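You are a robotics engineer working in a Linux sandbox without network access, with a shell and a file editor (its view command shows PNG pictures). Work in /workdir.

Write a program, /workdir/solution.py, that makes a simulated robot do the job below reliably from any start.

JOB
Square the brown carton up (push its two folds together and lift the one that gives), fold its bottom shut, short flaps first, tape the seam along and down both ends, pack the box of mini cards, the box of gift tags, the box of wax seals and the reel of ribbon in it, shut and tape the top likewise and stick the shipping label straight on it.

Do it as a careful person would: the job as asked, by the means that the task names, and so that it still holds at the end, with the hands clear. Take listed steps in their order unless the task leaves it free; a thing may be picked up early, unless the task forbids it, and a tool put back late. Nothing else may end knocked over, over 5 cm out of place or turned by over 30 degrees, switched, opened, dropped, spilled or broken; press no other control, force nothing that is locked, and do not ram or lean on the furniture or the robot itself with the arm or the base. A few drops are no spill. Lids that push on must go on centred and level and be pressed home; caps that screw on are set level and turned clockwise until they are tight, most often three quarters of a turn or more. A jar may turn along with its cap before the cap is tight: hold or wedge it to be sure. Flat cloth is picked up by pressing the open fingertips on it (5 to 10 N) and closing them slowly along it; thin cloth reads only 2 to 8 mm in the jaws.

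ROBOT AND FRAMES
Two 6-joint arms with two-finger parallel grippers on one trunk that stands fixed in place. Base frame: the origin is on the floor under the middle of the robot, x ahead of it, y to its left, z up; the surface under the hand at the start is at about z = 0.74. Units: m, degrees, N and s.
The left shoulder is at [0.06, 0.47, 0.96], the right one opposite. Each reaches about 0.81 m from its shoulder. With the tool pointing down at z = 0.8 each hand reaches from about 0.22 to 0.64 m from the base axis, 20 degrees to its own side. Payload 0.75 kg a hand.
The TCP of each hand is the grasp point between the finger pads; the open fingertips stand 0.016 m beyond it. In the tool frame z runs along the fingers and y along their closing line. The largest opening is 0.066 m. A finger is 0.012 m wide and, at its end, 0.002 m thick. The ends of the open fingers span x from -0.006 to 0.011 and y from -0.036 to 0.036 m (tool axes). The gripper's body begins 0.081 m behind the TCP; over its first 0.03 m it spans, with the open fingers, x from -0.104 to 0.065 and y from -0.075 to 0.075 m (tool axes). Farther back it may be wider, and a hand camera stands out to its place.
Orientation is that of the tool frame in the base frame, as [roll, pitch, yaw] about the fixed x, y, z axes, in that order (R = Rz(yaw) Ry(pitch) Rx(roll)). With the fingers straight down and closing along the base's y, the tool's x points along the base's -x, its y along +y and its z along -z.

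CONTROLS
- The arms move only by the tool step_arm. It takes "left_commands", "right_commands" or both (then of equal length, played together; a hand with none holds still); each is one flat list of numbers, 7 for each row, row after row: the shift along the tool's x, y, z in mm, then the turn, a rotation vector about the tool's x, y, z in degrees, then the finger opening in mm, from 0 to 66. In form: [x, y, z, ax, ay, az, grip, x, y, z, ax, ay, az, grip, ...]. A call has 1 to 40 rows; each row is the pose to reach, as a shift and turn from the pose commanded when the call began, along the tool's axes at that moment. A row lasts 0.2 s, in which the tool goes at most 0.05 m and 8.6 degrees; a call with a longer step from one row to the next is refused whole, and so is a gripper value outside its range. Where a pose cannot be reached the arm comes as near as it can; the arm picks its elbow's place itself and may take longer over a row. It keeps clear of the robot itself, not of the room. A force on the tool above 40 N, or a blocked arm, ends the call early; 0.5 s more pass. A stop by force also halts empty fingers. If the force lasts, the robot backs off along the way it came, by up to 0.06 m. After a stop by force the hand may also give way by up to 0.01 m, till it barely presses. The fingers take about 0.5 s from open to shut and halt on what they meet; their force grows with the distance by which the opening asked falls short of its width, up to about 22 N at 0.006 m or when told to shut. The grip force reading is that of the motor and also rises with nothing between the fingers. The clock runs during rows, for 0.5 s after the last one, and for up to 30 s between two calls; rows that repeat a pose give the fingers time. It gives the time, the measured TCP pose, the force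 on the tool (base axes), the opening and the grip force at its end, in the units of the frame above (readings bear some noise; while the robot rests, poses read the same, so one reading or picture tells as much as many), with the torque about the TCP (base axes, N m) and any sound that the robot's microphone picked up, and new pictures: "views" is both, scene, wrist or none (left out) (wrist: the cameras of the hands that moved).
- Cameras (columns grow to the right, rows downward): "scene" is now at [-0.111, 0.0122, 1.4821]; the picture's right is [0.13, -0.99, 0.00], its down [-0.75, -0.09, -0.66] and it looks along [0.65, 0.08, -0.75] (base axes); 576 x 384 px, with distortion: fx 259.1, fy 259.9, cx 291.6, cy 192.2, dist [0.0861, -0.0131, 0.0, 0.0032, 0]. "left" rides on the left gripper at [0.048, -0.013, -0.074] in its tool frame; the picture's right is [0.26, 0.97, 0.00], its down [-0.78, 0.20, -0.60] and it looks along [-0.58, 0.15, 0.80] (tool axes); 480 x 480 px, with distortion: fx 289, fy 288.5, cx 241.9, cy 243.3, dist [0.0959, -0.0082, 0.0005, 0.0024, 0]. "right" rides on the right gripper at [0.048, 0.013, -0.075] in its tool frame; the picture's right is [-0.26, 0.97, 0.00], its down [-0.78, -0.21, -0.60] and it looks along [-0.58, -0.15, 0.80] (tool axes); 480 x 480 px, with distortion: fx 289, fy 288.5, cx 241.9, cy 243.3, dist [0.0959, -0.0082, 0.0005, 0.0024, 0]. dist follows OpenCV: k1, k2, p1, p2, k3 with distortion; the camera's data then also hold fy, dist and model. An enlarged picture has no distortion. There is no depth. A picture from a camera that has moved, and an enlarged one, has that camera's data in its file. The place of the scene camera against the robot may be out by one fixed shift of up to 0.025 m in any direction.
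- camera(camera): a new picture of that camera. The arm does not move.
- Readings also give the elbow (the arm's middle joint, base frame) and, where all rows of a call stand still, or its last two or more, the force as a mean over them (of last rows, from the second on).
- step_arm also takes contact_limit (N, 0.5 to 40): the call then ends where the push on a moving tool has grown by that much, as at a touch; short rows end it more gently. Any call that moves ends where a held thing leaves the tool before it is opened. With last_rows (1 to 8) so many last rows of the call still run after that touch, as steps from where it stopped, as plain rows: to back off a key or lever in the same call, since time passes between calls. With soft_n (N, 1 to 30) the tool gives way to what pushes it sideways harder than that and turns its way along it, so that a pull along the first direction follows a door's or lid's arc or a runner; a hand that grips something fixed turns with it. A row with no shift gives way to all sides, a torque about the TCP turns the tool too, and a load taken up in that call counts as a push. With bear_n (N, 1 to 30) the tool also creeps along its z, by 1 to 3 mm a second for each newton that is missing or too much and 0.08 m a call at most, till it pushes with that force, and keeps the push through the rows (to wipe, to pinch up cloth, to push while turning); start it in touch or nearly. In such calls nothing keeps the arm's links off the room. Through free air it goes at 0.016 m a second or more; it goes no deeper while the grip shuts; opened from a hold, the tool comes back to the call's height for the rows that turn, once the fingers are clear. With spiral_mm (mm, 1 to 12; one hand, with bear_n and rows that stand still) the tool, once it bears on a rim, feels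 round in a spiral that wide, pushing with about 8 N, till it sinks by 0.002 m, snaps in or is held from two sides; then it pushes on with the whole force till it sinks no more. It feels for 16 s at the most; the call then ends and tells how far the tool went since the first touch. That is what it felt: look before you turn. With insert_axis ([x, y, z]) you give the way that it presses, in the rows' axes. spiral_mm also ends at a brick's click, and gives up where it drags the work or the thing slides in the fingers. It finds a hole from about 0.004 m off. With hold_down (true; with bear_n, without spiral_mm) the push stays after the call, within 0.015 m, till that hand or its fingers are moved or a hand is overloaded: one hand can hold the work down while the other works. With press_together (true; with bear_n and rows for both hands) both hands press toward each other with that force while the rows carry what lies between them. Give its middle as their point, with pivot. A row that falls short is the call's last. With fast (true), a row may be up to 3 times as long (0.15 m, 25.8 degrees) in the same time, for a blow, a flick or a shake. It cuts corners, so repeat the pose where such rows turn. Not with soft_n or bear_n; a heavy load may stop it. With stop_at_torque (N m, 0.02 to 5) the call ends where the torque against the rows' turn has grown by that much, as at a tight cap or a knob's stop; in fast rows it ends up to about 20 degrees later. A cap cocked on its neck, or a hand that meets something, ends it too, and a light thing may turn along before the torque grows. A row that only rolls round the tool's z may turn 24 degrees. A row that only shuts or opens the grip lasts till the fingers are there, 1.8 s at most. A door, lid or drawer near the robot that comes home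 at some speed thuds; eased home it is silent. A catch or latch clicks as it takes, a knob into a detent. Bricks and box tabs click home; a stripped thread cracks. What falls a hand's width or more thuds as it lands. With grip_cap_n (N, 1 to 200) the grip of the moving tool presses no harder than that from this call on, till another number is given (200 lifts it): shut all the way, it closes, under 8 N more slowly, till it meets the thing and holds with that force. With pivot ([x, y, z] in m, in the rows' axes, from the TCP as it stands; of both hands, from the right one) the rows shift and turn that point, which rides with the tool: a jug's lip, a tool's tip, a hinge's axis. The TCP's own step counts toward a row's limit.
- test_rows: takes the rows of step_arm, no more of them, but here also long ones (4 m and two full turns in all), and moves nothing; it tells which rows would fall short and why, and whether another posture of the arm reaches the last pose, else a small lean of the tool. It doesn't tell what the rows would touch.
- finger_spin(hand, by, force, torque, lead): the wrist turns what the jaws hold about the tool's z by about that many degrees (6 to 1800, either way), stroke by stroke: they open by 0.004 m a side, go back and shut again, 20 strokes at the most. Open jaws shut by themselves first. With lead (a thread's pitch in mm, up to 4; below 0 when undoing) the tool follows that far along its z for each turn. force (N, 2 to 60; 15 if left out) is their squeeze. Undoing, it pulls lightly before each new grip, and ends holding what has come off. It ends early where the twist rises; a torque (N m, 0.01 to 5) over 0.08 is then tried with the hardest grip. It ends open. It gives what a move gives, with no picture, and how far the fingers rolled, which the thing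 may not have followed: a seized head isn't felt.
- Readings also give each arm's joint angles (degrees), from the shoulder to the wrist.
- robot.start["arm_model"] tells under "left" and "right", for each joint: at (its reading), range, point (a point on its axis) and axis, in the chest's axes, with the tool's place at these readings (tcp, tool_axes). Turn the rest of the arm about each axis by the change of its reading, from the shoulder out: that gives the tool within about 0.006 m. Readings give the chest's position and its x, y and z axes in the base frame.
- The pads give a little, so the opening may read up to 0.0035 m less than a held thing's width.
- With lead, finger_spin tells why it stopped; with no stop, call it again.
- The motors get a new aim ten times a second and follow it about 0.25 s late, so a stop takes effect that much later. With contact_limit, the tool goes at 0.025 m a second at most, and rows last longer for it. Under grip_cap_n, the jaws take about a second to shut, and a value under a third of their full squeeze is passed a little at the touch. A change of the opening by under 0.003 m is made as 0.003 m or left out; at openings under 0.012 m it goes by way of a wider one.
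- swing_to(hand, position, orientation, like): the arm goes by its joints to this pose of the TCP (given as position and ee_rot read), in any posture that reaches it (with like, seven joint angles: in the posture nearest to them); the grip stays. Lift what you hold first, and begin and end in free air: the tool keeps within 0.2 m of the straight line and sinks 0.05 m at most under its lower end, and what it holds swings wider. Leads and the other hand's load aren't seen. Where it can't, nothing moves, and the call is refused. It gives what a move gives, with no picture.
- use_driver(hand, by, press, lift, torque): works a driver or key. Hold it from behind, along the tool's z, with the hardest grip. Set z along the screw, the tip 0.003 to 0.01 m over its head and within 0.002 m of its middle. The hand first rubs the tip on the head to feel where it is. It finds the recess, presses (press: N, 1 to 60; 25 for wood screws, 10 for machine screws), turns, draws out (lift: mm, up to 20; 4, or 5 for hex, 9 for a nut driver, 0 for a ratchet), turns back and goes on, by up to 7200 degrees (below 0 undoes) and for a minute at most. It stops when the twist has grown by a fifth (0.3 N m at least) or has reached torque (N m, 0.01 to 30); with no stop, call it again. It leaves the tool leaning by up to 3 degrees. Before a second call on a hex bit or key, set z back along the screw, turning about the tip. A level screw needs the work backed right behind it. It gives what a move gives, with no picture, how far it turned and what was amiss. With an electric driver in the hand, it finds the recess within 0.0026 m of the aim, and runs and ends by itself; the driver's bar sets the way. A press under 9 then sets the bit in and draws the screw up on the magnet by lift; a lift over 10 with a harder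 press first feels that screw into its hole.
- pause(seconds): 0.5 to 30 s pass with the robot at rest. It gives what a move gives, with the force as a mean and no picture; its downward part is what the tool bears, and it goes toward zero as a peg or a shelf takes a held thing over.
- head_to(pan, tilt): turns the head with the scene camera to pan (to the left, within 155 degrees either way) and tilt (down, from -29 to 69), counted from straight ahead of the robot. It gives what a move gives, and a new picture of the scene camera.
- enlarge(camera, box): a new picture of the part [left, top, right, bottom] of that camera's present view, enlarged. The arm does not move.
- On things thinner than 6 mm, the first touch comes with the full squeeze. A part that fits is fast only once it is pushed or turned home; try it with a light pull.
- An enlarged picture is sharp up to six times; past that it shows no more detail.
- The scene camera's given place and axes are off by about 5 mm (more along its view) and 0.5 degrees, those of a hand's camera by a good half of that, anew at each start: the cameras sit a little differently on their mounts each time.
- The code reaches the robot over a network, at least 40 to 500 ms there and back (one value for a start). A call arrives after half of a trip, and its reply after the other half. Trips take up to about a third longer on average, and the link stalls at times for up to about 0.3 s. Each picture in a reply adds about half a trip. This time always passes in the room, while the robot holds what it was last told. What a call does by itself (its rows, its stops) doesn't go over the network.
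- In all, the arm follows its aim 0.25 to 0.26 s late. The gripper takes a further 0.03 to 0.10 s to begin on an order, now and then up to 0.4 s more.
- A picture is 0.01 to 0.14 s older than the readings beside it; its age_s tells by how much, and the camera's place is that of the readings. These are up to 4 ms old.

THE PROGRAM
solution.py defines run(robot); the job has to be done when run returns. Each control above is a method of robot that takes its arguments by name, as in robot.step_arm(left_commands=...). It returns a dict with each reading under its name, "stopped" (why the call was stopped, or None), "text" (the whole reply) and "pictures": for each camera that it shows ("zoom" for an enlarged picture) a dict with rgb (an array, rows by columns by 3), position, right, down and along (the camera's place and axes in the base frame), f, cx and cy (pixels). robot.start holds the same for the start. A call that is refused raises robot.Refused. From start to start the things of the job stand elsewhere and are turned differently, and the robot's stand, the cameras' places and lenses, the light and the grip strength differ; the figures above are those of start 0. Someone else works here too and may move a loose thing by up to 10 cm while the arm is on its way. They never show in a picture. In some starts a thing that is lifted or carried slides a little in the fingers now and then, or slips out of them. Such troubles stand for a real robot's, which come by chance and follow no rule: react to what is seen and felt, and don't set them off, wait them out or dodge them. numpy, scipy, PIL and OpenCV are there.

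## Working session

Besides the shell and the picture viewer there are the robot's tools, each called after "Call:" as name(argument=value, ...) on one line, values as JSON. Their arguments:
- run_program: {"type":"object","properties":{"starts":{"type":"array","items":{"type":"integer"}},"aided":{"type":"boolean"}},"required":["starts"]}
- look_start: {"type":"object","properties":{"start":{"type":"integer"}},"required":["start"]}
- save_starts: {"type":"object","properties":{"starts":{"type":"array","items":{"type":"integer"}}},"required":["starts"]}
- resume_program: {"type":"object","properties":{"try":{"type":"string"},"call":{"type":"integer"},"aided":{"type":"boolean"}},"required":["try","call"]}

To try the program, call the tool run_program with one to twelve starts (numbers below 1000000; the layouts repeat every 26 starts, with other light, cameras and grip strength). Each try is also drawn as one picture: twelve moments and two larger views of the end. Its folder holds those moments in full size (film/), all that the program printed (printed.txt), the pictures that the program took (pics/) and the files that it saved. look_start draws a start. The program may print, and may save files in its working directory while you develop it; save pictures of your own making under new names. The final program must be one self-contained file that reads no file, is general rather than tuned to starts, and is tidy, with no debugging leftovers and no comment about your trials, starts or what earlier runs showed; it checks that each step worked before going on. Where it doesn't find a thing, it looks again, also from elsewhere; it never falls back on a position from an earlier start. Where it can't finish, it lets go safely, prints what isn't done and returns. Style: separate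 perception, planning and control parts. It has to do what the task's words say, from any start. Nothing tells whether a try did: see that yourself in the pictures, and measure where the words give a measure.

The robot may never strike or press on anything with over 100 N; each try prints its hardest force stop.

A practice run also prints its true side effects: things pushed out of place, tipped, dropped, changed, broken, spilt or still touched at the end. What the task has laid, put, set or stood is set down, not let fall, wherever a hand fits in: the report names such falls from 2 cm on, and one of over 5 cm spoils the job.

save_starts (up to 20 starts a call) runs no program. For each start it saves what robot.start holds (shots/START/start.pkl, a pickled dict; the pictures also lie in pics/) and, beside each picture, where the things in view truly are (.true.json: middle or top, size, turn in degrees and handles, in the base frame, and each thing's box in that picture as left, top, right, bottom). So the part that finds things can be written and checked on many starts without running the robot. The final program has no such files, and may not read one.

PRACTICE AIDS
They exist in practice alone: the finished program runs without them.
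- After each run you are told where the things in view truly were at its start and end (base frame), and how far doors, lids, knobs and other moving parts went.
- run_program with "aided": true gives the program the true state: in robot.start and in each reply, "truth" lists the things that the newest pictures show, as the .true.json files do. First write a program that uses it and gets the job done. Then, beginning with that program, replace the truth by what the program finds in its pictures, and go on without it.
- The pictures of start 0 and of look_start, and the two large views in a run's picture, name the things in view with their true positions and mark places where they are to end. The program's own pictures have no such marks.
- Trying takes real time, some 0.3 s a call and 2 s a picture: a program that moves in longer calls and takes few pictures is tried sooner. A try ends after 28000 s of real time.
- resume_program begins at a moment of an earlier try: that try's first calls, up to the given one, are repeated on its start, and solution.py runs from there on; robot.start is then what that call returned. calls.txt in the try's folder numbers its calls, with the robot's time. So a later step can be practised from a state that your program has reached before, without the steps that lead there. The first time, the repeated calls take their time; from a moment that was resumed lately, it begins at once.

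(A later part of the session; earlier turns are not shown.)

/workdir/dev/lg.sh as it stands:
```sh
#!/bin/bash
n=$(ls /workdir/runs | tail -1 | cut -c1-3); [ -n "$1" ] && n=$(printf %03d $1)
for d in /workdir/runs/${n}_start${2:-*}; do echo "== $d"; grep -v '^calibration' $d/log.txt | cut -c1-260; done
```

Call:
run_program(starts=[0,1,2,3,6,9], aided=true)

```text
start 0: the program ran to its end; ended at 214 s after 111 calls; force stops 0; side effects: none; picture: runs/083_start0/film.png
truly, at the start (base frame, m): brown carton middle [0.319, -0.035, 0.741], turned -62.0 degrees; box of mini cards middle [0.415, 0.158, 0.757], turned 94.0 degrees; brown carton inside top [0.279, -0.056, 0.813], turned -62.0 degrees; box of gift tags middle [0.316, 0.251, 0.754], turned 62.0 degrees; box of wax seals middle [0.575, 0.158, 0.755], turned -81.0 degrees; reel of ribbon middle [0.528, -0.03, 0.754], turned -16.0 degrees; shipping label middle [0.63, -0.294, 0.815], turned -82.0 degrees; brown carton back wall middle [0.383, -0.159, 0.75], turned to 178.0 degrees (shut 90.0, open 0.0); brown carton back bottom flap middle [0.308, -0.199, 0.75], turned to 0.0 degrees (shut 90.0, open 0.0); brown carton left wall middle [0.305, -0.008, 0.747], turned to 2.0 degrees (shut 90.0, open 0.0); brown carton front bottom flap middle [0.243, -0.075, 0.741], turned to 0.0 degrees (shut 90.0, open 0.0); brown carton back top flap middle [0.459, -0.12, 0.75], turned to 0.0 degrees (shut 90.0, open 0.0); brown carton left bottom flap middle [0.232, -0.047, 0.747], turned to 0.0 degrees (shut 90.0, open 0.0); brown carton front top flap middle [0.394, 0.004, 0.741], turned to 0.0 degrees (shut 90.0, open 0.0); brown carton left top flap middle [0.377, 0.03, 0.747], turned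 to 0.0 degrees (shut 90.0, open 0.0)
truly, at the end (base frame, m): brown carton middle [0.319, -0.035, 0.741], turned -62.0 degrees; box of mini cards middle [0.274, 0.421, 0.757], turned 90.0 degrees; brown carton inside top [0.279, -0.056, 0.813], turned -62.0 degrees; box of gift tags middle [0.316, 0.251, 0.754], turned 62.0 degrees; box of wax seals middle [0.575, 0.158, 0.755], turned -81.0 degrees; reel of ribbon middle [0.505, -0.3, 0.754], turned -106.0 degrees; shipping label middle [0.63, -0.294, 0.815], turned -82.0 degrees; blue tape gun middle [0.465, -0.467, 0.769], turned 10.0 degrees; brown carton back bottom flap middle [0.308, -0.199, 0.75], turned to 0.0 degrees (shut 90.0, open 0.0); pack of tissue paper middle [0.485, 0.4, 0.748], turned 2.0 degrees
truly, parts that move: brown carton back wall turns from 90 (shut) to 0 (open) degrees: 178 at the start, 178 to 178 on the way, 178 at the end; brown carton back bottom flap turns from 90 (shut) to 0 (open) degrees: 0 at the start, 0 to 0 on the way, 0 at the end; brown carton left wall turns from 90 (shut) to 0 (open) degrees: 2 at the start, 2 to 2 on the way, 2 at the end; brown carton front bottom flap turns from 90 (shut) to 0 (open) degrees: 0 at the start, 0 to 0 on the way, 0 at the end; brown carton back top flap turns from 90 (shut) to 0 (open) degrees: 0 at the start, 0 to 0 on the way, 0 at the end; brown carton left bottom flap turns from 90 (shut) to 0 (open) degrees: 0 at the start, 0 to 0 on the way, 0 at the end; brown carton front top flap turns from 90 (shut) to 0 (open) degrees: 0 at the start, 0 to 0 on the way, 0 at the end; brown carton left top flap turns from 90 (shut) to 0 (open) degrees: 0 at the start, 0 to 0 on the way, 0 at the end

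start 1: the program ran to its end; ended at 36 s after 20 calls; force stops 0; side effects: none; picture: runs/083_start1/film.png
truly, at the start (base frame, m): brown carton middle [0.387, -0.173, 0.741], turned -99.0 degrees; box of mini cards middle [0.333, 0.106, 0.757], turned -104.0 degrees; brown carton inside top [0.343, -0.166, 0.813], turned -99.0 degrees; box of gift tags middle [0.486, 0.183, 0.754], turned 73.0 degrees; box of wax seals middle [0.543, 0.057, 0.755], turned 40.0 degrees; reel of ribbon middle [0.389, 0.003, 0.754], turned 98.0 degrees; shipping label middle [0.75, -0.328, 0.815], turned -80.0 degrees; brown carton back wall middle [0.365, -0.311, 0.75], turned to 178.0 degrees (shut 90.0, open 0.0); brown carton left wall middle [0.391, -0.143, 0.747], turned to 2.0 degrees (shut 90.0, open 0.0); brown carton left bottom flap middle [0.31, -0.131, 0.747], turned to 0.0 degrees (shut 90.0, open 0.0); brown carton front bottom flap middle [0.302, -0.16, 0.741], turned to 0.0 degrees (shut 90.0, open 0.0); brown carton back bottom flap middle [0.281, -0.298, 0.75], turned to 0.0 degrees (shut 90.0, open 0.0); brown carton left top flap middle [0.472, -0.156, 0.747], turned to 0.0 degrees (shut 90.0, open 0.0); brown carton front top flap middle [0.471, -0.186, 0.741], turned to 0.0 degrees (shut 90.0, open 0.0); brown carton back top flap middle [0.45, -0.324, 0.75], turned to 0.0 degrees (shut 90.0, open 0.0); blue tape gun middle [0.433, -0.503, 0.769], turned 9.0 degrees
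truly, at the end (base frame, m): brown carton middle [0.387, -0.173, 0.741], turned -99.0 degrees; box of mini cards middle [0.333, 0.106, 0.757], turned -104.0 degrees; brown carton inside top [0.343, -0.166, 0.813], turned -99.0 degrees; box of gift tags middle [0.486, 0.183, 0.754], turned 73.0 degrees; box of wax seals middle [0.543, 0.057, 0.755], turned 40.0 degrees; reel of ribbon middle [0.389, 0.003, 0.754], turned 98.0 degrees; shipping label middle [0.75, -0.328, 0.815], turned -80.0 degrees; brown carton left bottom flap middle [0.31, -0.131, 0.747], turned to 0.0 degrees (shut 90.0, open 0.0); brown carton front bottom flap middle [0.302, -0.16, 0.741], turned to 0.0 degrees (shut 90.0, open 0.0); brown carton left wall middle [0.391, -0.143, 0.747], turned to 2.0 degrees (shut 90.0, open 0.0); brown carton left top flap middle [0.472, -0.156, 0.747], turned to 0.0 degrees (shut 90.0, open 0.0); brown carton front top flap middle [0.471, -0.186, 0.741], turned to 0.0 degrees (shut 90.0, open 0.0); brown carton back bottom flap middle [0.281, -0.298, 0.75], turned to 0.0 degrees (shut 90.0, open 0.0); brown carton right bottom flap middle [0.28, -0.329, 0.744], turned to -0.0 degrees (shut 90.0, open 0.0); brown carton back wall middle [0.365, -0.311, 0.75], turned to 178.0 degrees (shut 90.0, open 0.0); blue tape gun middle [0.433, -0.503, 0.769], turned 9.0 degrees
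truly, parts that move: brown carton back wall turns from 90 (shut) to 0 (open) degrees: 178 at the start, 178 to 178 on the way, 178 at the end; brown carton left wall turns from 90 (shut) to 0 (open) degrees: 2 at the start, 2 to 2 on the way, 2 at the end; brown carton left bottom flap turns from 90 (shut) to 0 (open) degrees: 0 at the start, 0 to 0 on the way, 0 at the end; brown carton front bottom flap turns from 90 (shut) to 0 (open) degrees: 0 at the start, 0 to 0 on the way, 0 at the end; brown carton back bottom flap turns from 90 (shut) to 0 (open) degrees: 0 at the start, 0 to 0 on the way, 0 at the end; brown carton left top flap turns from 90 (shut) to 0 (open) degrees: 0 at the start, 0 to 0 on the way, 0 at the end; brown carton front top flap turns from 90 (shut) to 0 (open) degrees: 0 at the start, 0 to 0 on the way, 0 at the end; brown carton back top flap turns from 90 (shut) to 0 (open) degrees: 0 at the start, 0 to 0 on the way, 0 at the end

start 2: the program ran to its end; ended at 246 s after 135 calls; force stops 1, the hardest at 40 N; side effects: order is still touched; order right is still touched; order back is still touched; order left is still touched; picture: runs/083_start2/film.png
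truly, at the start (base frame, m): brown carton middle [0.431, -0.012, 0.741], turned -78.0 degrees; box of mini cards middle [0.506, 0.183, 0.757], turned 76.0 degrees; brown carton inside top [0.387, -0.021, 0.813], turned -78.0 degrees; box of gift tags middle [0.63, 0.075, 0.754], turned 83.0 degrees; box of wax seals middle [0.334, 0.332, 0.755], turned 154.0 degrees; reel of ribbon middle [0.564, 0.314, 0.754], turned -2.0 degrees; shipping label middle [0.729, -0.285, 0.815], turned -64.0 degrees; brown carton back bottom flap middle [0.377, -0.167, 0.75], turned to 0.0 degrees (shut 90.0, open 0.0); brown carton back wall middle [0.461, -0.148, 0.75], turned to 178.0 degrees (shut 90.0, open 0.0); brown carton front bottom flap middle [0.347, -0.03, 0.741], turned to 0.0 degrees (shut 90.0, open 0.0); brown carton back top flap middle [0.544, -0.13, 0.75], turned to 0.0 degrees (shut 90.0, open 0.0); brown carton left bottom flap middle [0.344, 0.0, 0.747], turned to 0.0 degrees (shut 90.0, open 0.0); blue tape gun middle [0.466, -0.328, 0.769], turned 13.0 degrees; brown carton left wall middle [0.424, 0.018, 0.747], turned to 2.0 degrees (shut 90.0, open 0.0); brown carton front top flap middle [0.514, 0.007, 0.741], turned to 0.0 degrees (shut 90.0, open 0.0); brown carton left top flap middle [0.504, 0.035, 0.747], turned to 0.0 degrees (shut 90.0, open 0.0)
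truly, at the end (base frame, m): brown carton middle [0.41, 0.076, 0.745], turned -99.0 degrees; box of mini cards middle [0.304, 0.446, 0.757], turned 180.0 degrees; brown carton inside top [0.366, 0.081, 0.816], turned -99.0 degrees; box of gift tags middle [0.58, 0.156, 0.754], turned 83.0 degrees; box of wax seals middle [0.334, 0.332, 0.755], turned 154.0 degrees; reel of ribbon middle [0.564, 0.314, 0.754], turned -2.0 degrees; shipping label middle [0.729, -0.285, 0.815], turned -64.0 degrees; brown carton left wall middle [0.419, 0.127, 0.801], turned to 47.8 degrees (shut 90.0, open 0.0); brown carton right wall middle [0.386, -0.072, 0.792], turned to 47.8 degrees (shut 90.0, open 0.0); brown carton back wall middle [0.395, -0.02, 0.849], turned to 132.2 degrees (shut 90.0, open 0.0); brown carton left bottom flap middle [0.338, 0.141, 0.801], turned to 0.0 degrees (shut 90.0, open 0.0); brown carton left top flap middle [0.5, 0.114, 0.801], turned to 0.0 degrees (shut 90.0, open 0.0); brown carton right top flap middle [0.467, -0.086, 0.792], turned to 0.0 degrees (shut 90.0, open 0.0); brown carton right bottom flap middle [0.305, -0.059, 0.792], turned to 0.0 degrees (shut 90.0, open 0.0); brown carton back top flap middle [0.479, -0.034, 0.849], turned to 0.1 degrees (shut 90.0, open 0.0); brown carton front bottom flap middle [0.326, 0.09, 0.745], turned to 0.1 degrees (shut 90.0, open 0.0)
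truly, parts that move: brown carton back bottom flap turns from 90 (shut) to 0 (open) degrees: 0 at the start, 0 to 0.1 on the way, 0.1 at the end; brown carton back wall turns from 90 (shut) to 0 (open) degrees: 178 at the start, 131.7 to 178 on the way, 132.2 at the end; brown carton front bottom flap turns from 90 (shut) to 0 (open) degrees: 0 at the start, 0 to 0.2 on the way, 0.1 at the end; brown carton back top flap turns from 90 (shut) to 0 (open) degrees: 0 at the start, 0 to 0.1 on the way, 0.1 at the end; brown carton left bottom flap turns from 90 (shut) to 0 (open) degrees: 0 at the start, 0 to 0 on the way, 0 at the end; brown carton left wall turns from 90 (shut) to 0 (open) degrees: 2 at the start, 2 to 48.3 on the way, 47.8 at the end; brown carton front top flap turns from 90 (shut) to 0 (open) degrees: 0 at the start, 0 to 0.1 on the way, 0.1 at the end; brown carton left top flap turns from 90 (shut) to 0 (open) degrees: 0 at the start, 0 to 0 on the way, 0 at the end

start 3: the program ran to its end; ended at 538 s after 301 calls; force stops 0; side effects: order back bottom is still touched; order front bottom is still touched; order gun is still touched; picture: runs/083_start3/film.png
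truly, at the start (base frame, m): brown carton middle [0.387, -0.062, 0.741], turned -58.0 degrees; box of mini cards middle [0.629, -0.114, 0.757], turned -97.0 degrees; brown carton inside top [0.349, -0.086, 0.813], turned -58.0 degrees; box of gift tags middle [0.316, 0.132, 0.754], turned -93.0 degrees; box of wax seals middle [0.459, 0.201, 0.755], turned -14.0 degrees; reel of ribbon middle [0.507, 0.106, 0.754], turned 3.0 degrees; shipping label middle [0.685, -0.349, 0.815], turned -103.0 degrees; brown carton back bottom flap middle [0.389, -0.226, 0.75], turned to 0.0 degrees (shut 90.0, open 0.0); brown carton back wall middle [0.462, -0.18, 0.75], turned to 178.0 degrees (shut 90.0, open 0.0); brown carton front bottom flap middle [0.315, -0.108, 0.741], turned to 0.0 degrees (shut 90.0, open 0.0); brown carton left top flap middle [0.44, 0.007, 0.747], turned to 0.0 degrees (shut 90.0, open 0.0); brown carton left wall middle [0.371, -0.037, 0.747], turned to 2.0 degrees (shut 90.0, open 0.0); brown carton left bottom flap middle [0.302, -0.08, 0.747], turned to 0.0 degrees (shut 90.0, open 0.0); brown carton front top flap middle [0.459, -0.016, 0.741], turned to 0.0 degrees (shut 90.0, open 0.0); brown carton back top flap middle [0.534, -0.135, 0.75], turned to 0.0 degrees (shut 90.0, open 0.0); pack of tissue paper middle [0.535, 0.35, 0.748], turned 2.0 degrees
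truly, at the end (base frame, m): brown carton middle [0.3, -0.082, 0.86], turned -48.0 degrees; box of mini cards middle [0.616, -0.051, 0.757], turned -98.0 degrees; brown carton inside top [0.353, -0.033, 0.905], turned -48.0 degrees; box of gift tags middle [0.305, 0.405, 0.754], turned 0.0 degrees; box of wax seals middle [0.459, 0.201, 0.755], turned -14.0 degrees; reel of ribbon middle [0.279, 0.314, 0.754], turned -56.0 degrees; shipping label middle [0.685, -0.349, 0.815], turned -103.0 degrees; brown carton right bottom flap middle [0.401, -0.084, 0.907], turned to 90.4 degrees (shut 90.0, open 0.0); brown carton back bottom flap middle [0.384, -0.014, 0.91], turned to 90.3 degrees (shut 90.0, open 0.0); brown carton front bottom flap middle [0.326, -0.058, 0.91], turned to 90.4 degrees (shut 90.0, open 0.0); brown carton right wall middle [0.424, -0.111, 0.86], turned to 87.2 degrees (shut 90.0, open 0.0); blue tape gun middle [0.41, -0.317, 1.214], turned -137.0 degrees; brown carton left bottom flap middle [0.31, 0.012, 0.906], turned to 90.8 degrees (shut 90.0, open 0.0); brown carton left wall middle [0.287, 0.039, 0.86], turned to 87.2 degrees (shut 90.0, open 0.0); brown carton back top flap middle [0.411, 0.01, 0.775], turned to -0.9 degrees (shut 90.0, open 0.0); brown carton front top flap middle [0.301, -0.08, 0.775], turned to 2.5 degrees (shut 90.0, open 0.0)
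truly, parts that move: brown carton back bottom flap turns from 90 (shut) to 0 (open) degrees: 0 at the start, -7.4 to 90.3 on the way, 90.3 at the end; brown carton back wall turns from 90 (shut) to 0 (open) degrees: 178 at the start, 45.4 to 178 on the way, 92.8 at the end; brown carton front bottom flap turns from 90 (shut) to 0 (open) degrees: 0 at the start, 0 to 90.4 on the way, 90.4 at the end; brown carton left top flap turns from 90 (shut) to 0 (open) degrees: 0 at the start, 0 to 0.1 on the way, 0 at the end; brown carton left wall turns from 90 (shut) to 0 (open) degrees: 2 at the start, 2 to 134.6 on the way, 87.2 at the end; brown carton left bottom flap turns from 90 (shut) to 0 (open) degrees: 0 at the start, 0 to 160.1 on the way, 90.8 at the end; brown carton front top flap turns from 90 (shut) to 0 (open) degrees: 0 at the start, 0 to 3 on the way, 2.5 at the end; brown carton back top flap turns from 90 (shut) to 0 (open) degrees: 0 at the start, -1.5 to 0.4 on the way, -0.9 at the end

start 6: the program ran to its end; ended at 242 s after 135 calls; force stops 1, the hardest at 40 N; side effects: order left top is still touched; picture: runs/083_start6/film.png
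truly, at the start (base frame, m): brown carton middle [0.377, -0.032, 0.741], turned 100.0 degrees; box of mini cards middle [0.584, 0.299, 0.757], turned -97.0 degrees; brown carton inside top [0.421, -0.024, 0.813], turned 100.0 degrees; box of gift tags middle [0.339, 0.308, 0.754], turned 127.0 degrees; box of wax seals middle [0.468, 0.273, 0.755], turned -109.0 degrees; reel of ribbon middle [0.545, 0.146, 0.754], turned 1.0 degrees; shipping label middle [0.499, -0.265, 0.815], turned -79.0 degrees; brown carton left top flap middle [0.301, -0.076, 0.747], turned to 0.0 degrees (shut 90.0, open 0.0); brown carton left wall middle [0.382, -0.062, 0.747], turned to 2.0 degrees (shut 90.0, open 0.0); brown carton front top flap middle [0.293, -0.047, 0.741], turned to 0.0 degrees (shut 90.0, open 0.0); brown carton left bottom flap middle [0.463, -0.047, 0.747], turned to 0.0 degrees (shut 90.0, open 0.0); brown carton front bottom flap middle [0.461, -0.017, 0.741], turned to 0.0 degrees (shut 90.0, open 0.0); brown carton back top flap middle [0.268, 0.091, 0.75], turned to 0.0 degrees (shut 90.0, open 0.0); brown carton back wall middle [0.352, 0.106, 0.75], turned to 178.0 degrees (shut 90.0, open 0.0); label feeder middle [0.531, -0.258, 0.777], turned -79.0 degrees; brown carton back bottom flap middle [0.436, 0.121, 0.75], turned to 0.0 degrees (shut 90.0, open 0.0)
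truly, at the end (base frame, m): brown carton middle [0.393, 0.012, 0.741], turned -23.0 degrees; box of mini cards middle [0.584, 0.299, 0.757], turned -97.0 degrees; brown carton inside top [0.375, -0.029, 0.813], turned -23.0 degrees; box of gift tags middle [0.339, 0.308, 0.754], turned 127.0 degrees; box of wax seals middle [0.468, 0.273, 0.755], turned -109.0 degrees; reel of ribbon middle [0.277, 0.422, 0.754], turned 92.0 degrees; shipping label middle [0.499, -0.266, 0.815], turned -79.0 degrees; brown carton front top flap middle [0.426, 0.091, 0.741], turned to 0.0 degrees (shut 90.0, open 0.0); brown carton front bottom flap middle [0.359, -0.067, 0.742], turned to 0.1 degrees (shut 90.0, open 0.0); brown carton left top flap middle [0.397, 0.099, 0.747], turned to 0.4 degrees (shut 90.0, open 0.0); brown carton left wall middle [0.365, 0.024, 0.747], turned to 2.0 degrees (shut 90.0, open 0.0); brown carton left bottom flap middle [0.333, -0.052, 0.747], turned to 0.2 degrees (shut 90.0, open 0.0); brown carton back bottom flap middle [0.488, -0.121, 0.749], turned to 0.5 degrees (shut 90.0, open 0.0); brown carton back top flap middle [0.555, 0.036, 0.75], turned to 0.3 degrees (shut 90.0, open 0.0); brown carton back wall middle [0.522, -0.043, 0.75], turned to 178.0 degrees (shut 90.0, open 0.0); brown carton right bottom flap middle [0.517, -0.13, 0.744], turned to -0.1 degrees (shut 90.0, open 0.0)
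truly, parts that move: brown carton left top flap turns from 90 (shut) to 0 (open) degrees: 0 at the start, 0 to 0.4 on the way, 0.4 at the end; brown carton left wall turns from 90 (shut) to 0 (open) degrees: 2 at the start, 2 to 2 on the way, 2 at the end; brown carton front top flap turns from 90 (shut) to 0 (open) degrees: 0 at the start, 0 to 0.1 on the way, 0 at the end; brown carton left bottom flap turns from 90 (shut) to 0 (open) degrees: 0 at the start, 0 to 0.4 on the way, 0.2 at the end; brown carton front bottom flap turns from 90 (shut) to 0 (open) degrees: 0 at the start, 0 to 0.1 on the way, 0.1 at the end; brown carton back top flap turns from 90 (shut) to 0 (open) degrees: 0 at the start, 0 to 0.6 on the way, 0.3 at the end; brown carton back wall turns from 90 (shut) to 0 (open) degrees: 178 at the start, 178 to 178 on the way, 178 at the end; brown carton back bottom flap turns from 90 (shut) to 0 (open) degrees: 0 at the start, 0 to 0.6 on the way, 0.5 at the end

start 9: the program ran to its end; ended at 306 s after 185 calls; force stops 0; side effects: order back bottom is still touched; order front bottom is still touched; order gun is still touched; picture: runs/083_start9/film.png
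truly, at the start (base frame, m): brown carton middle [0.472, 0.007, 0.741], turned -80.0 degrees; box of mini cards middle [0.378, 0.234, 0.757], turned -88.0 degrees; brown carton inside top [0.428, 0.0, 0.813], turned -80.0 degrees; box of gift tags middle [0.469, 0.345, 0.754], turned -128.0 degrees; box of wax seals middle [0.37, 0.419, 0.755], turned 40.0 degrees; reel of ribbon middle [0.664, 0.202, 0.754], turned 37.0 degrees; shipping label middle [0.69, -0.204, 0.815], turned -83.0 degrees; brown carton left wall middle [0.466, 0.037, 0.747], turned to 2.0 degrees (shut 90.0, open 0.0); brown carton left bottom flap middle [0.386, 0.023, 0.747], turned to 0.0 degrees (shut 90.0, open 0.0); brown carton front bottom flap middle [0.388, -0.008, 0.741], turned to 0.0 degrees (shut 90.0, open 0.0); brown carton left top flap middle [0.547, 0.051, 0.747], turned to 0.0 degrees (shut 90.0, open 0.0); brown carton back bottom flap middle [0.412, -0.145, 0.75], turned to 0.0 degrees (shut 90.0, open 0.0); brown carton front top flap middle [0.556, 0.022, 0.741], turned to 0.0 degrees (shut 90.0, open 0.0); brown carton back wall middle [0.496, -0.131, 0.75], turned to 178.0 degrees (shut 90.0, open 0.0); pack of tissue paper middle [0.585, 0.5, 0.748], turned 2.0 degrees; brown carton back top flap middle [0.58, -0.116, 0.75], turned to 0.0 degrees (shut 90.0, open 0.0)
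truly, at the end (base frame, m): brown carton middle [0.317, -0.091, 0.86], turned -44.0 degrees; box of mini cards middle [0.378, 0.234, 0.757], turned -88.0 degrees; brown carton inside top [0.367, -0.04, 0.905], turned -44.0 degrees; box of gift tags middle [0.469, 0.345, 0.754], turned -128.0 degrees; box of wax seals middle [0.37, 0.419, 0.755], turned 40.0 degrees; reel of ribbon middle [0.664, 0.202, 0.754], turned 37.0 degrees; shipping label middle [0.69, -0.204, 0.815], turned -83.0 degrees; brown carton right bottom flap middle [0.417, -0.087, 0.906], turned to 90.8 degrees (shut 90.0, open 0.0); brown carton back bottom flap middle [0.396, -0.018, 0.91], turned to 90.4 degrees (shut 90.0, open 0.0); brown carton front bottom flap middle [0.342, -0.066, 0.91], turned to 90.4 degrees (shut 90.0, open 0.0); brown carton right wall middle [0.442, -0.113, 0.86], turned to 87.4 degrees (shut 90.0, open 0.0); brown carton back wall middle [0.421, 0.007, 0.86], turned to 92.6 degrees (shut 90.0, open 0.0); blue tape gun middle [0.308, -0.11, 1.098], turned 55.0 degrees; brown carton left bottom flap middle [0.321, 0.003, 0.906], turned to 91.9 degrees (shut 90.0, open 0.0); brown carton left wall middle [0.296, 0.029, 0.86], turned to 87.4 degrees (shut 90.0, open 0.0); brown carton back top flap middle [0.421, 0.007, 0.775], turned to 0.3 degrees (shut 90.0, open 0.0)
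truly, parts that move: brown carton left wall turns from 90 (shut) to 0 (open) degrees: 2 at the start, 2 to 135 on the way, 87.4 at the end; brown carton left bottom flap turns from 90 (shut) to 0 (open) degrees: 0 at the start, 0 to 160.7 on the way, 91.9 at the end; brown carton front bottom flap turns from 90 (shut) to 0 (open) degrees: 0 at the start, 0 to 90.4 on the way, 90.4 at the end; brown carton left top flap turns from 90 (shut) to 0 (open) degrees: 0 at the start, 0 to 0 on the way, -0 at the end; brown carton back bottom flap turns from 90 (shut) to 0 (open) degrees: 0 at the start, -7.9 to 90.4 on the way, 90.4 at the end; brown carton front top flap turns from 90 (shut) to 0 (open) degrees: 0 at the start, 0 to 3.8 on the way, 2.3 at the end; brown carton back wall turns from 90 (shut) to 0 (open) degrees: 178 at the start, 45 to 178 on the way, 92.6 at the end; brown carton back top flap turns from 90 (shut) to 0 (open) degrees: 0 at the start, -1.2 to 0.3 on the way, 0.3 at the end
```

```bash
cd /workdir; for s in 0 1 2 6; do dev/lg.sh 83 $s | grep -v 'File\|^    [a-z]\|\^\^\|~~' | cut -c1-200; done
```

```text
== /workdir/runs/083_start0
=== calibrate from call 0 t=0.0
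=== square from call 58 t=103.5
gun 0.94 [0.4689, -0.4714] 11.4
label 0.5 [0.8794, -0.8652] 0.0
#66 goods [(0.92, [0.4166, 0.1586], -86), (0.89, [0.3173, 0.2526], 62), (0.82, [0.5766, 0.1572], -81), (0.88, [0.5306, -0.0314], 0)]
#66 flat [0.3513, -0.0986, -62.4686] -> [0.415, -0.0867, -88.0] ['box of mini cards', 'reel of ribbon']
#66 carry box of mini cards left [0.28, 0.4177, 0.7721]
#71 hand box of mini cards left (0, 2, 0) 0.95 [1.2, -2.1, 0.0] -1.0
   width 0.0545
#89 goods [(0.85, [0.2752, 0.4226], -89), (0.89, [0.3166, 0.2526], 62), (0.82, [0.5766, 0.1572], -81), (0.88, [0.5306, -0.0314], 0)]
#89 flat [0.3513, -0.0986, -62.4526] -> [0.415, -0.0867, -88.0] ['reel of ribbon']
#89 carry reel of ribbon right [0.5041, -0.2995, 0.7649]
#94 hand reel of ribbon right (60, 32, 0) 0.88 [-3.4, -2.1, 0.0] 0.0
   width 0.0527
#111 goods [(0.85, [0.2752, 0.4226], -89), (0.89, [0.3166, 0.2526], 62), (0.82, [0.5766, 0.1572], -81), (0.05, [0.3865, -0.1214], 0)]
Traceback (most recent call last):
<run_path>.Trouble: the reel of ribbon is not to be seen

wall 316 s, sim 213.4 calls 111
== /workdir/runs/083_start1
=== calibrate from call 0 t=0.0
ile "solution.py", line 1683, in run
                      orientation=Rotation.from_matrix(arm.sent.R).as_euler('xyz', degrees=True).tolist())
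<run_path>.Trouble: the robot refused a move (it found no way there; nothing moved)

wall 49 s, sim 33.9 calls 19
== /workdir/runs/083_start2
=== calibrate from call 0 t=0.0
=== square from call 58 t=96.3
gun 0.93 [0.4635, -0.3221] 14.7
label 0.5 [0.9298, -0.7742] 0.0
#66 goods [(0.91, [0.4992, 0.1912], 76), (0.88, [0.6246, 0.0839], 83), (0.84, [0.3239, 0.3399], -26), (0.86, [0.5566, 0.3246], 0)]
#66 flat [0.44, -0.0736, -76.8812] -> [0.415, -0.0067, -98.0] ['box of mini cards']
#66 carry box of mini cards left [0.2973, 0.45, 0.7721]
#71 hand box of mini cards left (180, 2, 0) 0.94 [-1.4, -2.1, 0.0] 0.0
   width 0.054
#86 goods [(0.77, [0.2926, 0.4546], 1), (0.89, [0.6246, 0.0839], 83), (0.84, [0.3239, 0.3399], -26), (0.86, [0.5566, 0.3246], 0)]
#86 flat [0.44, -0.0736, -76.8849] -> [0.415, -0.0067, -98.0] []
#86 drag box of gift tags left [0.5731, 0.1715, 0.7863]
#91 dragged l tip=[0.5773, 0.1626, 0.7719] err=[-1.7, -4.9, 9.2] rerr=[-0.5, -0.3, -0.8] w=0.0 gf=25.2 q=[29, 43, 87, 17, 13, -19]
#97 goods [(0.77, [0.2933, 0.4546], 1), (0.88, [0.5739, 0.1652], 83), (0.85, [0.3239, 0.3399], -26), (0.85, [0.5566, 0.3246], 0)]
#97 flat [0.44, -0.0736, -76.884] -> [0.375, -0.0067, -98.0] []
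#104 dragged l tip=[0.3993, 0.0834, 0.7549] err=[2.3, -3.7, 9.7] rerr=[-1.2, -0.4, -0.3] w=0.0 gf=25.7 q=[47, 35, 103, 10, 14, -11]
#104 dragged r tip=[0.3711, -0.103, 0.7545] err=[9.7, -1.6, 9.2] rerr=[0.7, -1.2, -0.6] w=0.0 gf=25.8 q=[53, 32, 110, -32, 16, 45]
#111 goods [(0.76, [0.2933, 0.4546], 1), (0.88, [0.5739, 0.1652], 83), (0.85, [0.3239, 0.3399], -26), (0.85, [0.5566, 0.3246], 0)]
#111 flat [0.3792, -0.0099, -98.1681] -> [0.3792, -0.0099, -98.1681] []
#120 pushed r tip=[0.3593, -0.1798, 0.7442] err=[2.8, -11.5, -0.8] rerr=[-0.8, 0.5, -1.0] w=0.0496 gf=0.1 q=[36, 29, 118, 46, 24, -87]
0.124 [-16.5 -23.3  16.3]
#121 lift r tip=[0.365, -0.1665, 0.8245] err=[6.1, -14.7, -6.3] rerr=[-1.4, 0.3, -0.4] w=0.05 gf=0.1 q=[37, 18, 114, 28, 35, -66]
[ -2.4 -17.1  -6.4]
#122 lying [0.3947, 0.0657] [-98.3, 15.5] 0.54 TRUE 0.402 0.063 -99.2 2.0
#124 lying [0.3912, 0.0647] [-99.6, 1.8] 0.86 TRUE 0.399 0.059 -100.4 2.0
#131 pushed r tip=[0.3563, -0.1707, 0.7446] err=[3.4, -8.6, -1.9] rerr=[-0.2, -0.4, -0.4] w=0.05 gf=0.1 q=[37, 29, 119, 48, 22, -88]
0.124 [-11.4 -21.6  10.4]
#132 lift r tip=[0.3596, -0.1491, 0.8284] err=[3.8, -3.9, -3.8] rerr=[-0.3, -0.4, -0.4] w=0.0503 gf=0.1 q=[40, 18, 114, 28, 33, -62]
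[-1.6 -5.  -9.7]
#133 lying [0.3976, 0.071] [-99.5, 32.2] 0.84 TRUE 0.402 0.065 -100.4 31.6
  #135 step_arm stopped=stopped in row 5 (right hand): the force on the tool passed its limit at 40 N (the reading []
               for s, w in ways.items()}, **options)
<run_path>.Stopped: an arm was stopped: stopped in row 5 (right hand): the force on the tool passed its limit at 40 N (the readings are from after the stop)

wall 369 s, sim 245.5 calls 135
== /workdir/runs/083_start6
=== calibrate from call 0 t=0.0
=== square from call 58 t=85.0
gun 0.94 [0.4563, -0.4228] 5.3
label 0.5 [0.2522, -0.4922] 0.0
#66 goods [(0.87, [0.5853, 0.2973], 83), (0.88, [0.3379, 0.3079], -53), (0.84, [0.4672, 0.2712], 71), (0.87, [0.5459, 0.1426], 0)]
#66 flat [0.3624, 0.0335, 99.4431] -> [0.415, -0.0333, -68.0] ['reel of ribbon']
#66 carry reel of ribbon left [0.2808, 0.4214, 0.7662]
#71 hand reel of ribbon left (330, 8, 0) 0.8 [-1.4, -2.1, 0.0] 0.0
   width 0.0522
#86 goods [(0.86, [0.5853, 0.2973], 83), (0.88, [0.3379, 0.3079], -53), (0.84, [0.4672, 0.2712], 71), (0.87, [0.2766, 0.4226], 0)]
#86 flat [0.3624, 0.0335, 99.4474] -> [0.415, -0.0333, -68.0] []
#93 dragged l tip=[0.443, 0.0986, 0.7531] err=[-0.2, -7.0, 7.9] rerr=[-0.8, -0.9, -0.1] w=0.0 gf=25.8 q=[42, 38, 97, 13, 21, -20]
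#93 dragged r tip=[0.3759, -0.0655, 0.7569] err=[4.0, 6.5, 11.6] rerr=[1.3, -1.2, 0.1] w=0.0 gf=24.2 q=[53, 35, 104, -5, 14, 4]
#100 goods [(0.87, [0.5853, 0.2973], 83), (0.88, [0.3379, 0.3079], -53), (0.84, [0.4672, 0.2712], 71), (0.87, [0.2766, 0.4226], 0)]
#100 flat [0.401, 0.0164, 57.9406] -> [0.415, -0.0333, -68.0] []
#107 dragged l tip=[0.486, 0.0771, 0.755] err=[-1.0, -7.7, 9.8] rerr=[-1.4, -0.5, -0.2] w=0.0 gf=25.5 q=[40, 44, 84, 11, 28, -17]
#107 dragged r tip=[0.4105, -0.0871, 0.7539] err=[3.3, 2.6, 8.7] rerr=[0.5, -0.6, 0.1] w=0.0 gf=23.9 q=[49, 36, 101, -4, 16, 4]
#114 goods [(0.86, [0.5853, 0.2973], 83), (0.88, [0.3379, 0.3079], -53), (0.84, [0.4672, 0.2712], 71), (0.87, [0.2766, 0.4226], 0)]
#114 flat [0.4424, -0.0048, 12.2071] -> [0.415, -0.0333, -68.0] []
#121 dragged l tip=[0.4711, 0.0579, 0.755] err=[-0.4, -5.6, 9.8] rerr=[-0.5, -0.4, -0.4] w=0.0 gf=25.7 q=[44, 45, 82, 5, 29, -7]
#121 dragged r tip=[0.3921, -0.1099, 0.7545] err=[4.8, -0.6, 9.2] rerr=[0.4, -0.9, -0.3] w=0.0 gf=23.5 q=[50, 32, 109, -17, 12, 21]
#128 goods [(0.86, [0.5853, 0.2973], 83), (0.88, [0.3379, 0.3079], -53), (0.84, [0.4672, 0.2712], 71), (0.87, [0.2766, 0.4226], 0)]
#128 flat [0.4444, -0.0267, -18.9289] -> [0.415, -0.0333, -68.0] []
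  #135 step_arm stopped=stopped in row 19 (left hand): the force on the tool passed its limit at 40 N (the reading []
               for s, w in ways.items()}, **options)
<run_path>.Stopped: an arm was stopped: stopped in row 19 (left hand): the force on the tool passed its limit at 40 N (the readings are from after the stop)

wall 360 s, sim 241.8 calls 135
```

```bash
cd /workdir; for s in 3 9; do dev/lg.sh 83 $s | grep -v 'File\|^    [a-z]\|\^\^\|~~\| goods \|held thing left' | cut -c1-200 | tail -n +4; done; dev/lg.sh 83 1 | tail -22 | cut -c1-160 | grep -v '\^\^\|~~'; grep -h calibration runs/083*/log.txt | cut -c1-130
```

```text
gun 0.94 [0.5152, -0.5175] -0.4
label 0.77 [0.6899, -0.3529] -14.0
#66 flat [0.4265, -0.1215, -58.0643] -> [0.415, -0.0867, -78.0] ['box of mini cards', 'box of gift tags', 'reel of ribbon']
#66 carry box of gift tags left [0.3123, 0.405, 0.7661]
#72 hand box of gift tags left (180, 2, 0) 0.89 [-1.4, -2.1, 0.0] 0.0
   width 0.0445
#90 flat [0.4265, -0.1215, -58.0726] -> [0.415, -0.0867, -78.0] ['box of mini cards', 'reel of ribbon']
#90 carry reel of ribbon left [0.28, 0.3134, 0.7662]
#95 hand reel of ribbon left (330, 8, 0) 0.88 [-1.4, -0.1, 0.0] 0.0
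   width 0.0527
#112 flat [0.4265, -0.1216, -58.075] -> [0.415, -0.0867, -78.0] ['box of mini cards']
#112 drag box of mini cards right [0.6123, -0.049, 0.792]
#118 dragged r tip=[0.6261, -0.0471, 0.7784] err=[6.7, -2.5, 9.2] rerr=[0.4, -0.7, -0.0] w=0.0 gf=15.8 q=[39, 60, 52, -12, 27, 11]
#124 flat [0.4265, -0.1215, -58.0427] -> [0.415, -0.0867, -78.0] []
#131 dragged l tip=[0.4373, 0.0046, 0.7533] err=[1.6, -2.4, 8.1] rerr=[-0.8, -0.4, -0.1] w=0.0 gf=16.2 q=[50, 47, 77, 4, 30, -5]
#131 dragged r tip=[0.4105, -0.1837, 0.7542] err=[7.9, -1.8, 9.0] rerr=[0.5, -1.4, -0.6] w=0.0 gf=15.9 q=[42, 28, 118, -31, 8, 34]
#138 flat [0.4188, -0.0885, -76.5853] -> [0.4188, -0.0885, -76.5853] []
#152 pushed r tip=[0.4651, -0.251, 0.7434] err=[13.8, -26.3, -1.6] rerr=[-1.4, -1.0, -0.7] w=0.0496 gf=0.0 q=[20, 38, 97, 29, 46, -109]
0.10399999999999998 [-10.7 -26.    7.2]
#153 lift r tip=[0.4665, -0.2393, 0.8247] err=[18.9, -30.2, -0.9] rerr=[-1.8, -1.9, -0.5] w=0.0496 gf=0.5 q=[21, 29, 95, 24, 54, -100]
[  1.1 -24.7  -3.7]
#154 lying [0.3992, -0.03] [-77.2, 37.0] 0.23 TRUE 0.399 -0.012 -75.5 2.0
#156 lying [0.3999, -0.0162] [-77.5, 2.5] 0.75 TRUE 0.397 -0.018 -77.2 2.0
#166 pushed r tip=[0.4583, -0.2446, 0.7435] err=[12.8, -23.4, -3.0] rerr=[-1.0, -1.1, -1.0] w=0.0496 gf=0.4 q=[21, 38, 99, 30, 44, -108]
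0.10399999999999998 [-12.  -23.9   7.1]
#167 lift r tip=[0.4593, -0.2328, 0.8235] err=[17.4, -27.7, -3.5] rerr=[-1.3, -1.7, -0.6] w=0.0496 gf=0.7 q=[22, 28, 97, 25, 53, -99]
[  0.4 -23.2  -3.8]
#168 lying [0.4042, -0.0258] [-76.8, 43.0] 0.33 TRUE 0.395 -0.005 -76.7 2.0
#170 lying [0.3955, -0.0084] [-78.0, 2.6] 0.75 TRUE 0.393 -0.01 -77.3 2.0
#182 pushed r tip=[0.4515, -0.2429, 0.7437] err=[11.5, -25.2, -0.3] rerr=[-0.9, -1.0, -0.8] w=0.05 gf=0.8 q=[21, 37, 101, 31, 43, -108]
0.10799999999999998 [-13.5 -26.9  12.9]
#183 lift r tip=[0.4516, -0.231, 0.8213] err=[14.9, -28.8, -4.4] rerr=[-1.6, -1.4, -0.3] w=0.0496 gf=0.3 q=[23, 28, 98, 25, 52, -99]
[  1.2 -22.1  -4.5]
#184 lying [0.3935, -0.0224] [-77.6, 40.2] 0.34 TRUE 0.392 -0.002 -77.2 2.0
#186 lying [0.3936, -0.0063] [-79.0, 2.5] 0.75 TRUE 0.391 -0.008 -78.5 2.0
#195 pushed r tip=[0.4424, -0.2386, 0.743] err=[7.2, -18.3, -3.0] rerr=[-1.1, -0.2, -0.9] w=0.0496 gf=0.0 q=[22, 36, 102, 32, 42, -107]
0.11199999999999999 [-11.9 -19.3   8.4]
#196 lift r tip=[0.4419, -0.226, 0.8259] err=[9.8, -22.0, -2.7] rerr=[-1.5, -0.8, -0.7] w=0.0496 gf=0.5 q=[24, 26, 100, 25, 51, -96]
[ -1.4 -17.9  -5.6]
#197 lying [0.3956, -0.0153] [-79.0, 36.6] 0.27 TRUE 0.388 0.003 -78.5 2.0
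#199 lying [0.3885, 0.0007] [-80.4, 2.4] 0.79 TRUE 0.386 -0.001 -80.2 2.0
#206 pushed r tip=[0.434, -0.2318, 0.7434] err=[9.0, -17.5, -1.6] rerr=[-0.8, -0.6, -0.7] w=0.0496 gf=0.1 q=[23, 35, 105, 33, 40, -106]
0.11199999999999999 [-10.2 -22.    6.9]
#207 lift r tip=[0.4285, -0.2032, 0.8271] err=[6.2, -5.0, -0.6] rerr=[-0.4, -0.5, -0.9] w=0.0496 gf=0.1 q=[27, 25, 102, 27, 49, -94]
[-1.  -6.2 -7.9]
#208 lying [0.3882, 0.0097] [-80.6, 37.2] 0.86 TRUE 0.384 0.008 -80.3 38.1
#212 lying [0.3833, 0.0002] [-81.0, 125.0] 0.82 TRUE 0.379 -0.002 -80.8 124.4
#214 lying [0.3787, 0.0046] [-81.4, 135.2] 0.8 TRUE 0.375 0.003 -80.8 134.6
#217 lying [0.3771, 0.0113] [-81.9, 90.6] 0.84 TRUE 0.374 0.01 -80.8 90.4
#225 pinch l tip=[0.2858, 0.0055, 0.8992] err=[0.1, -3.0, 4.5] rerr=[-0.3, -0.7, -0.6] w=0.0024 gf=20.8 q=[85, 31, 114, -109, 64, 66]
#234 standing [0.3564, -0.0383] [-50.0, 90.5, -0.5, 0.6, 1.9, 0.2] 0.85 TRUE 0.3527 -0.04 -49.5 89.5
=== short from call 234 t=421.8
#241 short l tip=[0.3252, -0.003, 0.9139] err=[-0.2, -1.6, 6.6] rerr=[-1.1, 0.0, -0.2] w=0.0 gf=16.7 q=[66, 16, 116, 52, -16, -40]
#241 short r tip=[0.387, -0.0755, 0.9137] err=[-0.4, -0.3, 6.4] rerr=[0.7, -0.3, 0.2] w=0.0 gf=16.1 q=[31, 40, 75, 54, 85, -118]
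#245 standing [0.3559, -0.0381] [-49.7, 91.1, -0.9, 44.5, 1.1, 43.6] 0.81 TRUE 0.3529 -0.0402 -49.5 89.3 lb=46.2 rb=45.1
#250 pliers l tip=[0.2871, 0.0231, 0.8774] err=[-0.2, -1.2, 5.9] rerr=[-0.9, -0.4, -0.2] w=0.0456 gf=0.3 q=[62, 32, 75, 3, 72, -76]
#258 standing [0.356, -0.0335] [-49.4, 91.7, -1.0, 44.1, 1.2, 95.2] 0.8 TRUE 0.3534 -0.0357 -49.5 88.7 rb=44.8
#262 pliers r tip=[0.4238, -0.0949, 0.8767] err=[-1.2, 0.6, 5.2] rerr=[0.8, -0.9, -0.0] w=0.0456 gf=0.1 q=[47, 35, 71, -3, 70, 4]
#270 standing [0.3591, -0.0367] [-47.3, 92.0, -0.6, 88.8, 1.5, 96.8] 0.77 TRUE 0.355 -0.0381 -47.0 88.0 rb=90.5
=== long from call 270 t=485.0
#277 standing [0.3596, -0.0332] [-47.1, 93.2, 85.9, 92.0, 85.9, 92.0] 0.48 TRUE 0.3552 -0.0366 -47.8 87.2 bb=86.1 fb=90.2 ft=3.0 lb=90.8 rb=90.4
#283 hold l tip=[0.3889, -0.077, 0.9187] err=[0.8, -5.8, 28.2] rerr=[-2.2, 0.1, 0.5] w=0.066 gf=0.0 q=[44, 45, 64, 65, 60, -93]
#283 hold r tip=[0.3407, -0.0565, 0.9161] err=[5.1, 1.9, 7.6] rerr=[1.0, -0.7, -0.3] w=0.0 gf=14.5 q=[64, 10, 124, -117, 18, 126]
#286 standing [0.3605, -0.0338] [-47.8, 92.3, 90.0, 92.0, 90.0, 92.0] 0.66 TRUE 0.3552 -0.0366 -47.8 87.2 bb=90.3 fb=90.4 ft=2.6 lb=90.8 rb=90.4
=== tape from call 286 t=511.4
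gun 0.94 [0.5152, -0.5175] -0.3
again 0.9 [-0.1, 0.6, 0.0]
grip 0.4381304391047963 [-29.0412  -0.0803  -0.0072]
grip 0.4601488125835243 [-21.8464  -0.0896  -0.006 ]
  #301 step_arm stopped=None ['right hand out of reach, approached as far as the arm can: row 3 (row 3: joint 5 at its end (1 is at the shoul']
lution.py", line 1346, in take_gun
               for s, w in ways.items()}, **options)
<run_path>.Stopped: an arm was stopped: out of reach

wall 762 s, sim 538.4 calls 301
gun 0.93 [0.486, -0.3599] 6.0
label 0.5 [0.2634, -0.7742] 0.0
#66 flat [0.4783, -0.0634, -79.7242] -> [0.375, -0.0867, -108.0] []
#72 dragged l tip=[0.4091, 0.0052, 0.7528] err=[5.7, -0.8, 7.5] rerr=[-0.8, -1.0, 0.4] w=0.0 gf=16.5 q=[55, 45, 83, -9, 25, 11]
#72 dragged r tip=[0.3623, -0.1788, 0.755] err=[6.9, 1.5, 9.8] rerr=[1.0, -1.5, -0.6] w=0.0 gf=15.2 q=[45, 24, 126, -54, 5, 70]
#79 flat [0.3971, -0.0876, -103.2686] -> [0.3971, -0.0876, -103.2686] []
#90 pushed r tip=[0.3658, -0.2504, 0.7428] err=[4.5, -11.0, -2.2] rerr=[-0.9, -0.4, -0.2] w=0.0494 gf=0.0 q=[25, 24, 128, 61, 19, -102]
0.12 [-10.7 -19.9  14.2]
#91 lift r tip=[0.3692, -0.2286, 0.8272] err=[4.1, -5.3, -2.6] rerr=[-0.8, -0.7, -0.4] w=0.0494 gf=0.0 q=[28, 12, 124, 37, 30, -72]
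[-1.6 -4.5 -8.5]
#92 lying [0.4227, -0.0136] [-103.4, 31.8] 0.8 TRUE 0.426 -0.01 -103.9 30.9
#96 lying [0.4202, -0.0207] [-103.7, 123.8] 0.87 TRUE 0.425 -0.017 -103.9 123.5
#98 lying [0.4208, -0.0181] [-104.0, 135.4] 0.89 TRUE 0.426 -0.015 -104.5 135.0
#101 lying [0.4215, -0.0129] [-104.2, 91.2] 0.8 TRUE 0.427 -0.009 -104.5 90.6
#110 pinch l tip=[0.3343, 0.0182, 0.8957] err=[-2.0, -2.4, 1.1] rerr=[0.2, -0.1, -0.4] w=0.0026 gf=20.9 q=[67, 26, 126, -158, 51, 85]
#117 standing [0.3588, -0.0389] [-50.2, 90.5, 0.4, -0.2, -0.6, 1.3] 0.77 TRUE 0.3628 -0.0362 -50.3 89.0
=== short from call 117 t=199.4
#124 short l tip=[0.3268, -0.0034, 0.9108] err=[-1.2, -1.4, 3.5] rerr=[-0.2, -0.0, -0.2] w=0.0 gf=16.2 q=[66, 17, 115, 52, -17, -45]
#124 short r tip=[0.389, -0.0787, 0.9126] err=[-0.7, -2.8, 5.3] rerr=[0.3, 0.4, -0.1] w=0.0 gf=15.9 q=[28, 40, 74, 62, 84, -115]
#128 standing [0.3585, -0.0405] [-49.3, 91.5, -0.3, 44.1, -1.2, 46.7] 0.8 TRUE 0.3634 -0.0368 -49.5 88.6 lb=46.6 rb=45.5
#133 pliers l tip=[0.2884, 0.0223, 0.8753] err=[-1.0, 1.0, 3.8] rerr=[-0.3, -0.2, -0.3] w=0.0457 gf=0.3 q=[63, 33, 74, 1, 71, -79]
#141 standing [0.3569, -0.0384] [-46.0, 92.6, -0.2, 43.8, -0.8, 91.8] 0.64 TRUE 0.362 -0.0351 -46.2 87.1 rb=45.3
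#145 pliers r tip=[0.4282, -0.0952, 0.875] err=[-1.2, 1.1, 3.5] rerr=[0.5, -0.3, 0.2] w=0.0467 gf=0.7 q=[44, 36, 69, 4, 70, 2]
#152 standing [0.3653, -0.0472] [-43.1, 91.9, 0.2, 88.1, -1.1, 95.6] 0.77 TRUE 0.3697 -0.0436 -43.4 88.2 rb=89.9
=== long from call 152 t=254.1
#159 standing [0.3634, -0.0448] [-43.0, 93.0, 89.5, 92.0, 85.7, 92.0] 0.57 TRUE 0.368 -0.0429 -44.2 87.5 bb=87.9 fb=90.4 ft=3.8 lb=91.9 rb=90.3
#165 hold l tip=[0.3979, -0.0807, 0.9176] err=[1.0, -1.3, 27.1] rerr=[-2.4, 0.7, 0.7] w=0.0656 gf=0.0 q=[45, 45, 66, 64, 54, -95]
#165 hold r tip=[0.3471, -0.0671, 0.9168] err=[3.7, 3.5, 8.3] rerr=[0.5, -1.3, 0.3] w=0.0 gf=11.1 q=[57, 8, 125, -130, 12, 142]
#168 standing [0.3651, -0.045] [-44.2, 91.9, 90.1, 92.0, 89.7, 92.0] 0.66 TRUE 0.3691 -0.042 -44.2 87.4 bb=90.4 fb=90.4 ft=2.3 lb=91.9 rb=90.8
=== tape from call 168 t=278.0
gun 0.93 [0.486, -0.3595] 6.2
again 0.79 [0.2, -0.1, 0.0]
grip 0.47920104898232585 [-27.4028  -0.0805  -0.0053]
grip -0.3855570550133453 [104.2994  -0.0886  -0.0143]
grip 0.6351634274762382 [-27.9996  -0.0841  -0.0064]
  !! #185 right beyond reach by 0.145
  #185 step_arm stopped=None ['right hand out of reach, approached as far as the arm can: row 17 (row 17: joint 5 at its end (1 is at the sho']
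or place in places]}, **options)
               for s, w in ways.items()}, **options)
<run_path>.Stopped: an arm was stopped: out of reach

wall 471 s, sim 306.5 calls 185
== /workdir/runs/083_start1
=== calibrate from call 0 t=0.0
ile "solution.py", line 1683, in run
    try: fn(g,g.job)
  File "solution.py", line 1749, in whole
    print(f'=== {name} from call {g.n} t={g.last["t"]}'); step(); g.dump(False)
  File "solution.py", line 1155, in calibrate
    rig.swing(side, pose)
  File "solution.py", line 1036, in swing
    reply = self.call('swing_to', hand=side, position=arm.sent.p.tolist(), like=np.insert(arm.joints, 2, 0.0).tolist(),
                      orientation=Rotation.from_matrix(arm.sent.R).as_euler('xyz', degrees=True).tolist())
  File "solution.py", line 1653, in call
    r=super().call(name,**a); self.n+=1
  File "solution.py", line 1025, in call
    raise Trouble('the robot refused a move (%s)' % refusal)
<run_path>.Trouble: the robot refused a move (it found no way there; nothing moved)

wall 49 s, sim 33.9 calls 19
calibration 0.0006059070141099653 [True, True, True, True, True, True, True, True, True, True, True, True, True, True, True, True,
calibration 0.0005509504874225357 [True, True, True, True, True, True, True, True, True, True, True, True, True, True, True, True,
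calibration 0.0005302664226751193 [True, True, True, True, True, True, True, True, True, True, True, True, True, True, True, True,
calibration 0.0005254859629181015 [True, True, True, True, True, True, True, True, True, True, True, True, True, True, True, True,
calibration 0.0005647004447485933 [True, True, True, True, True, True, True, True, True, True, True, True, True, True, True, True,
```

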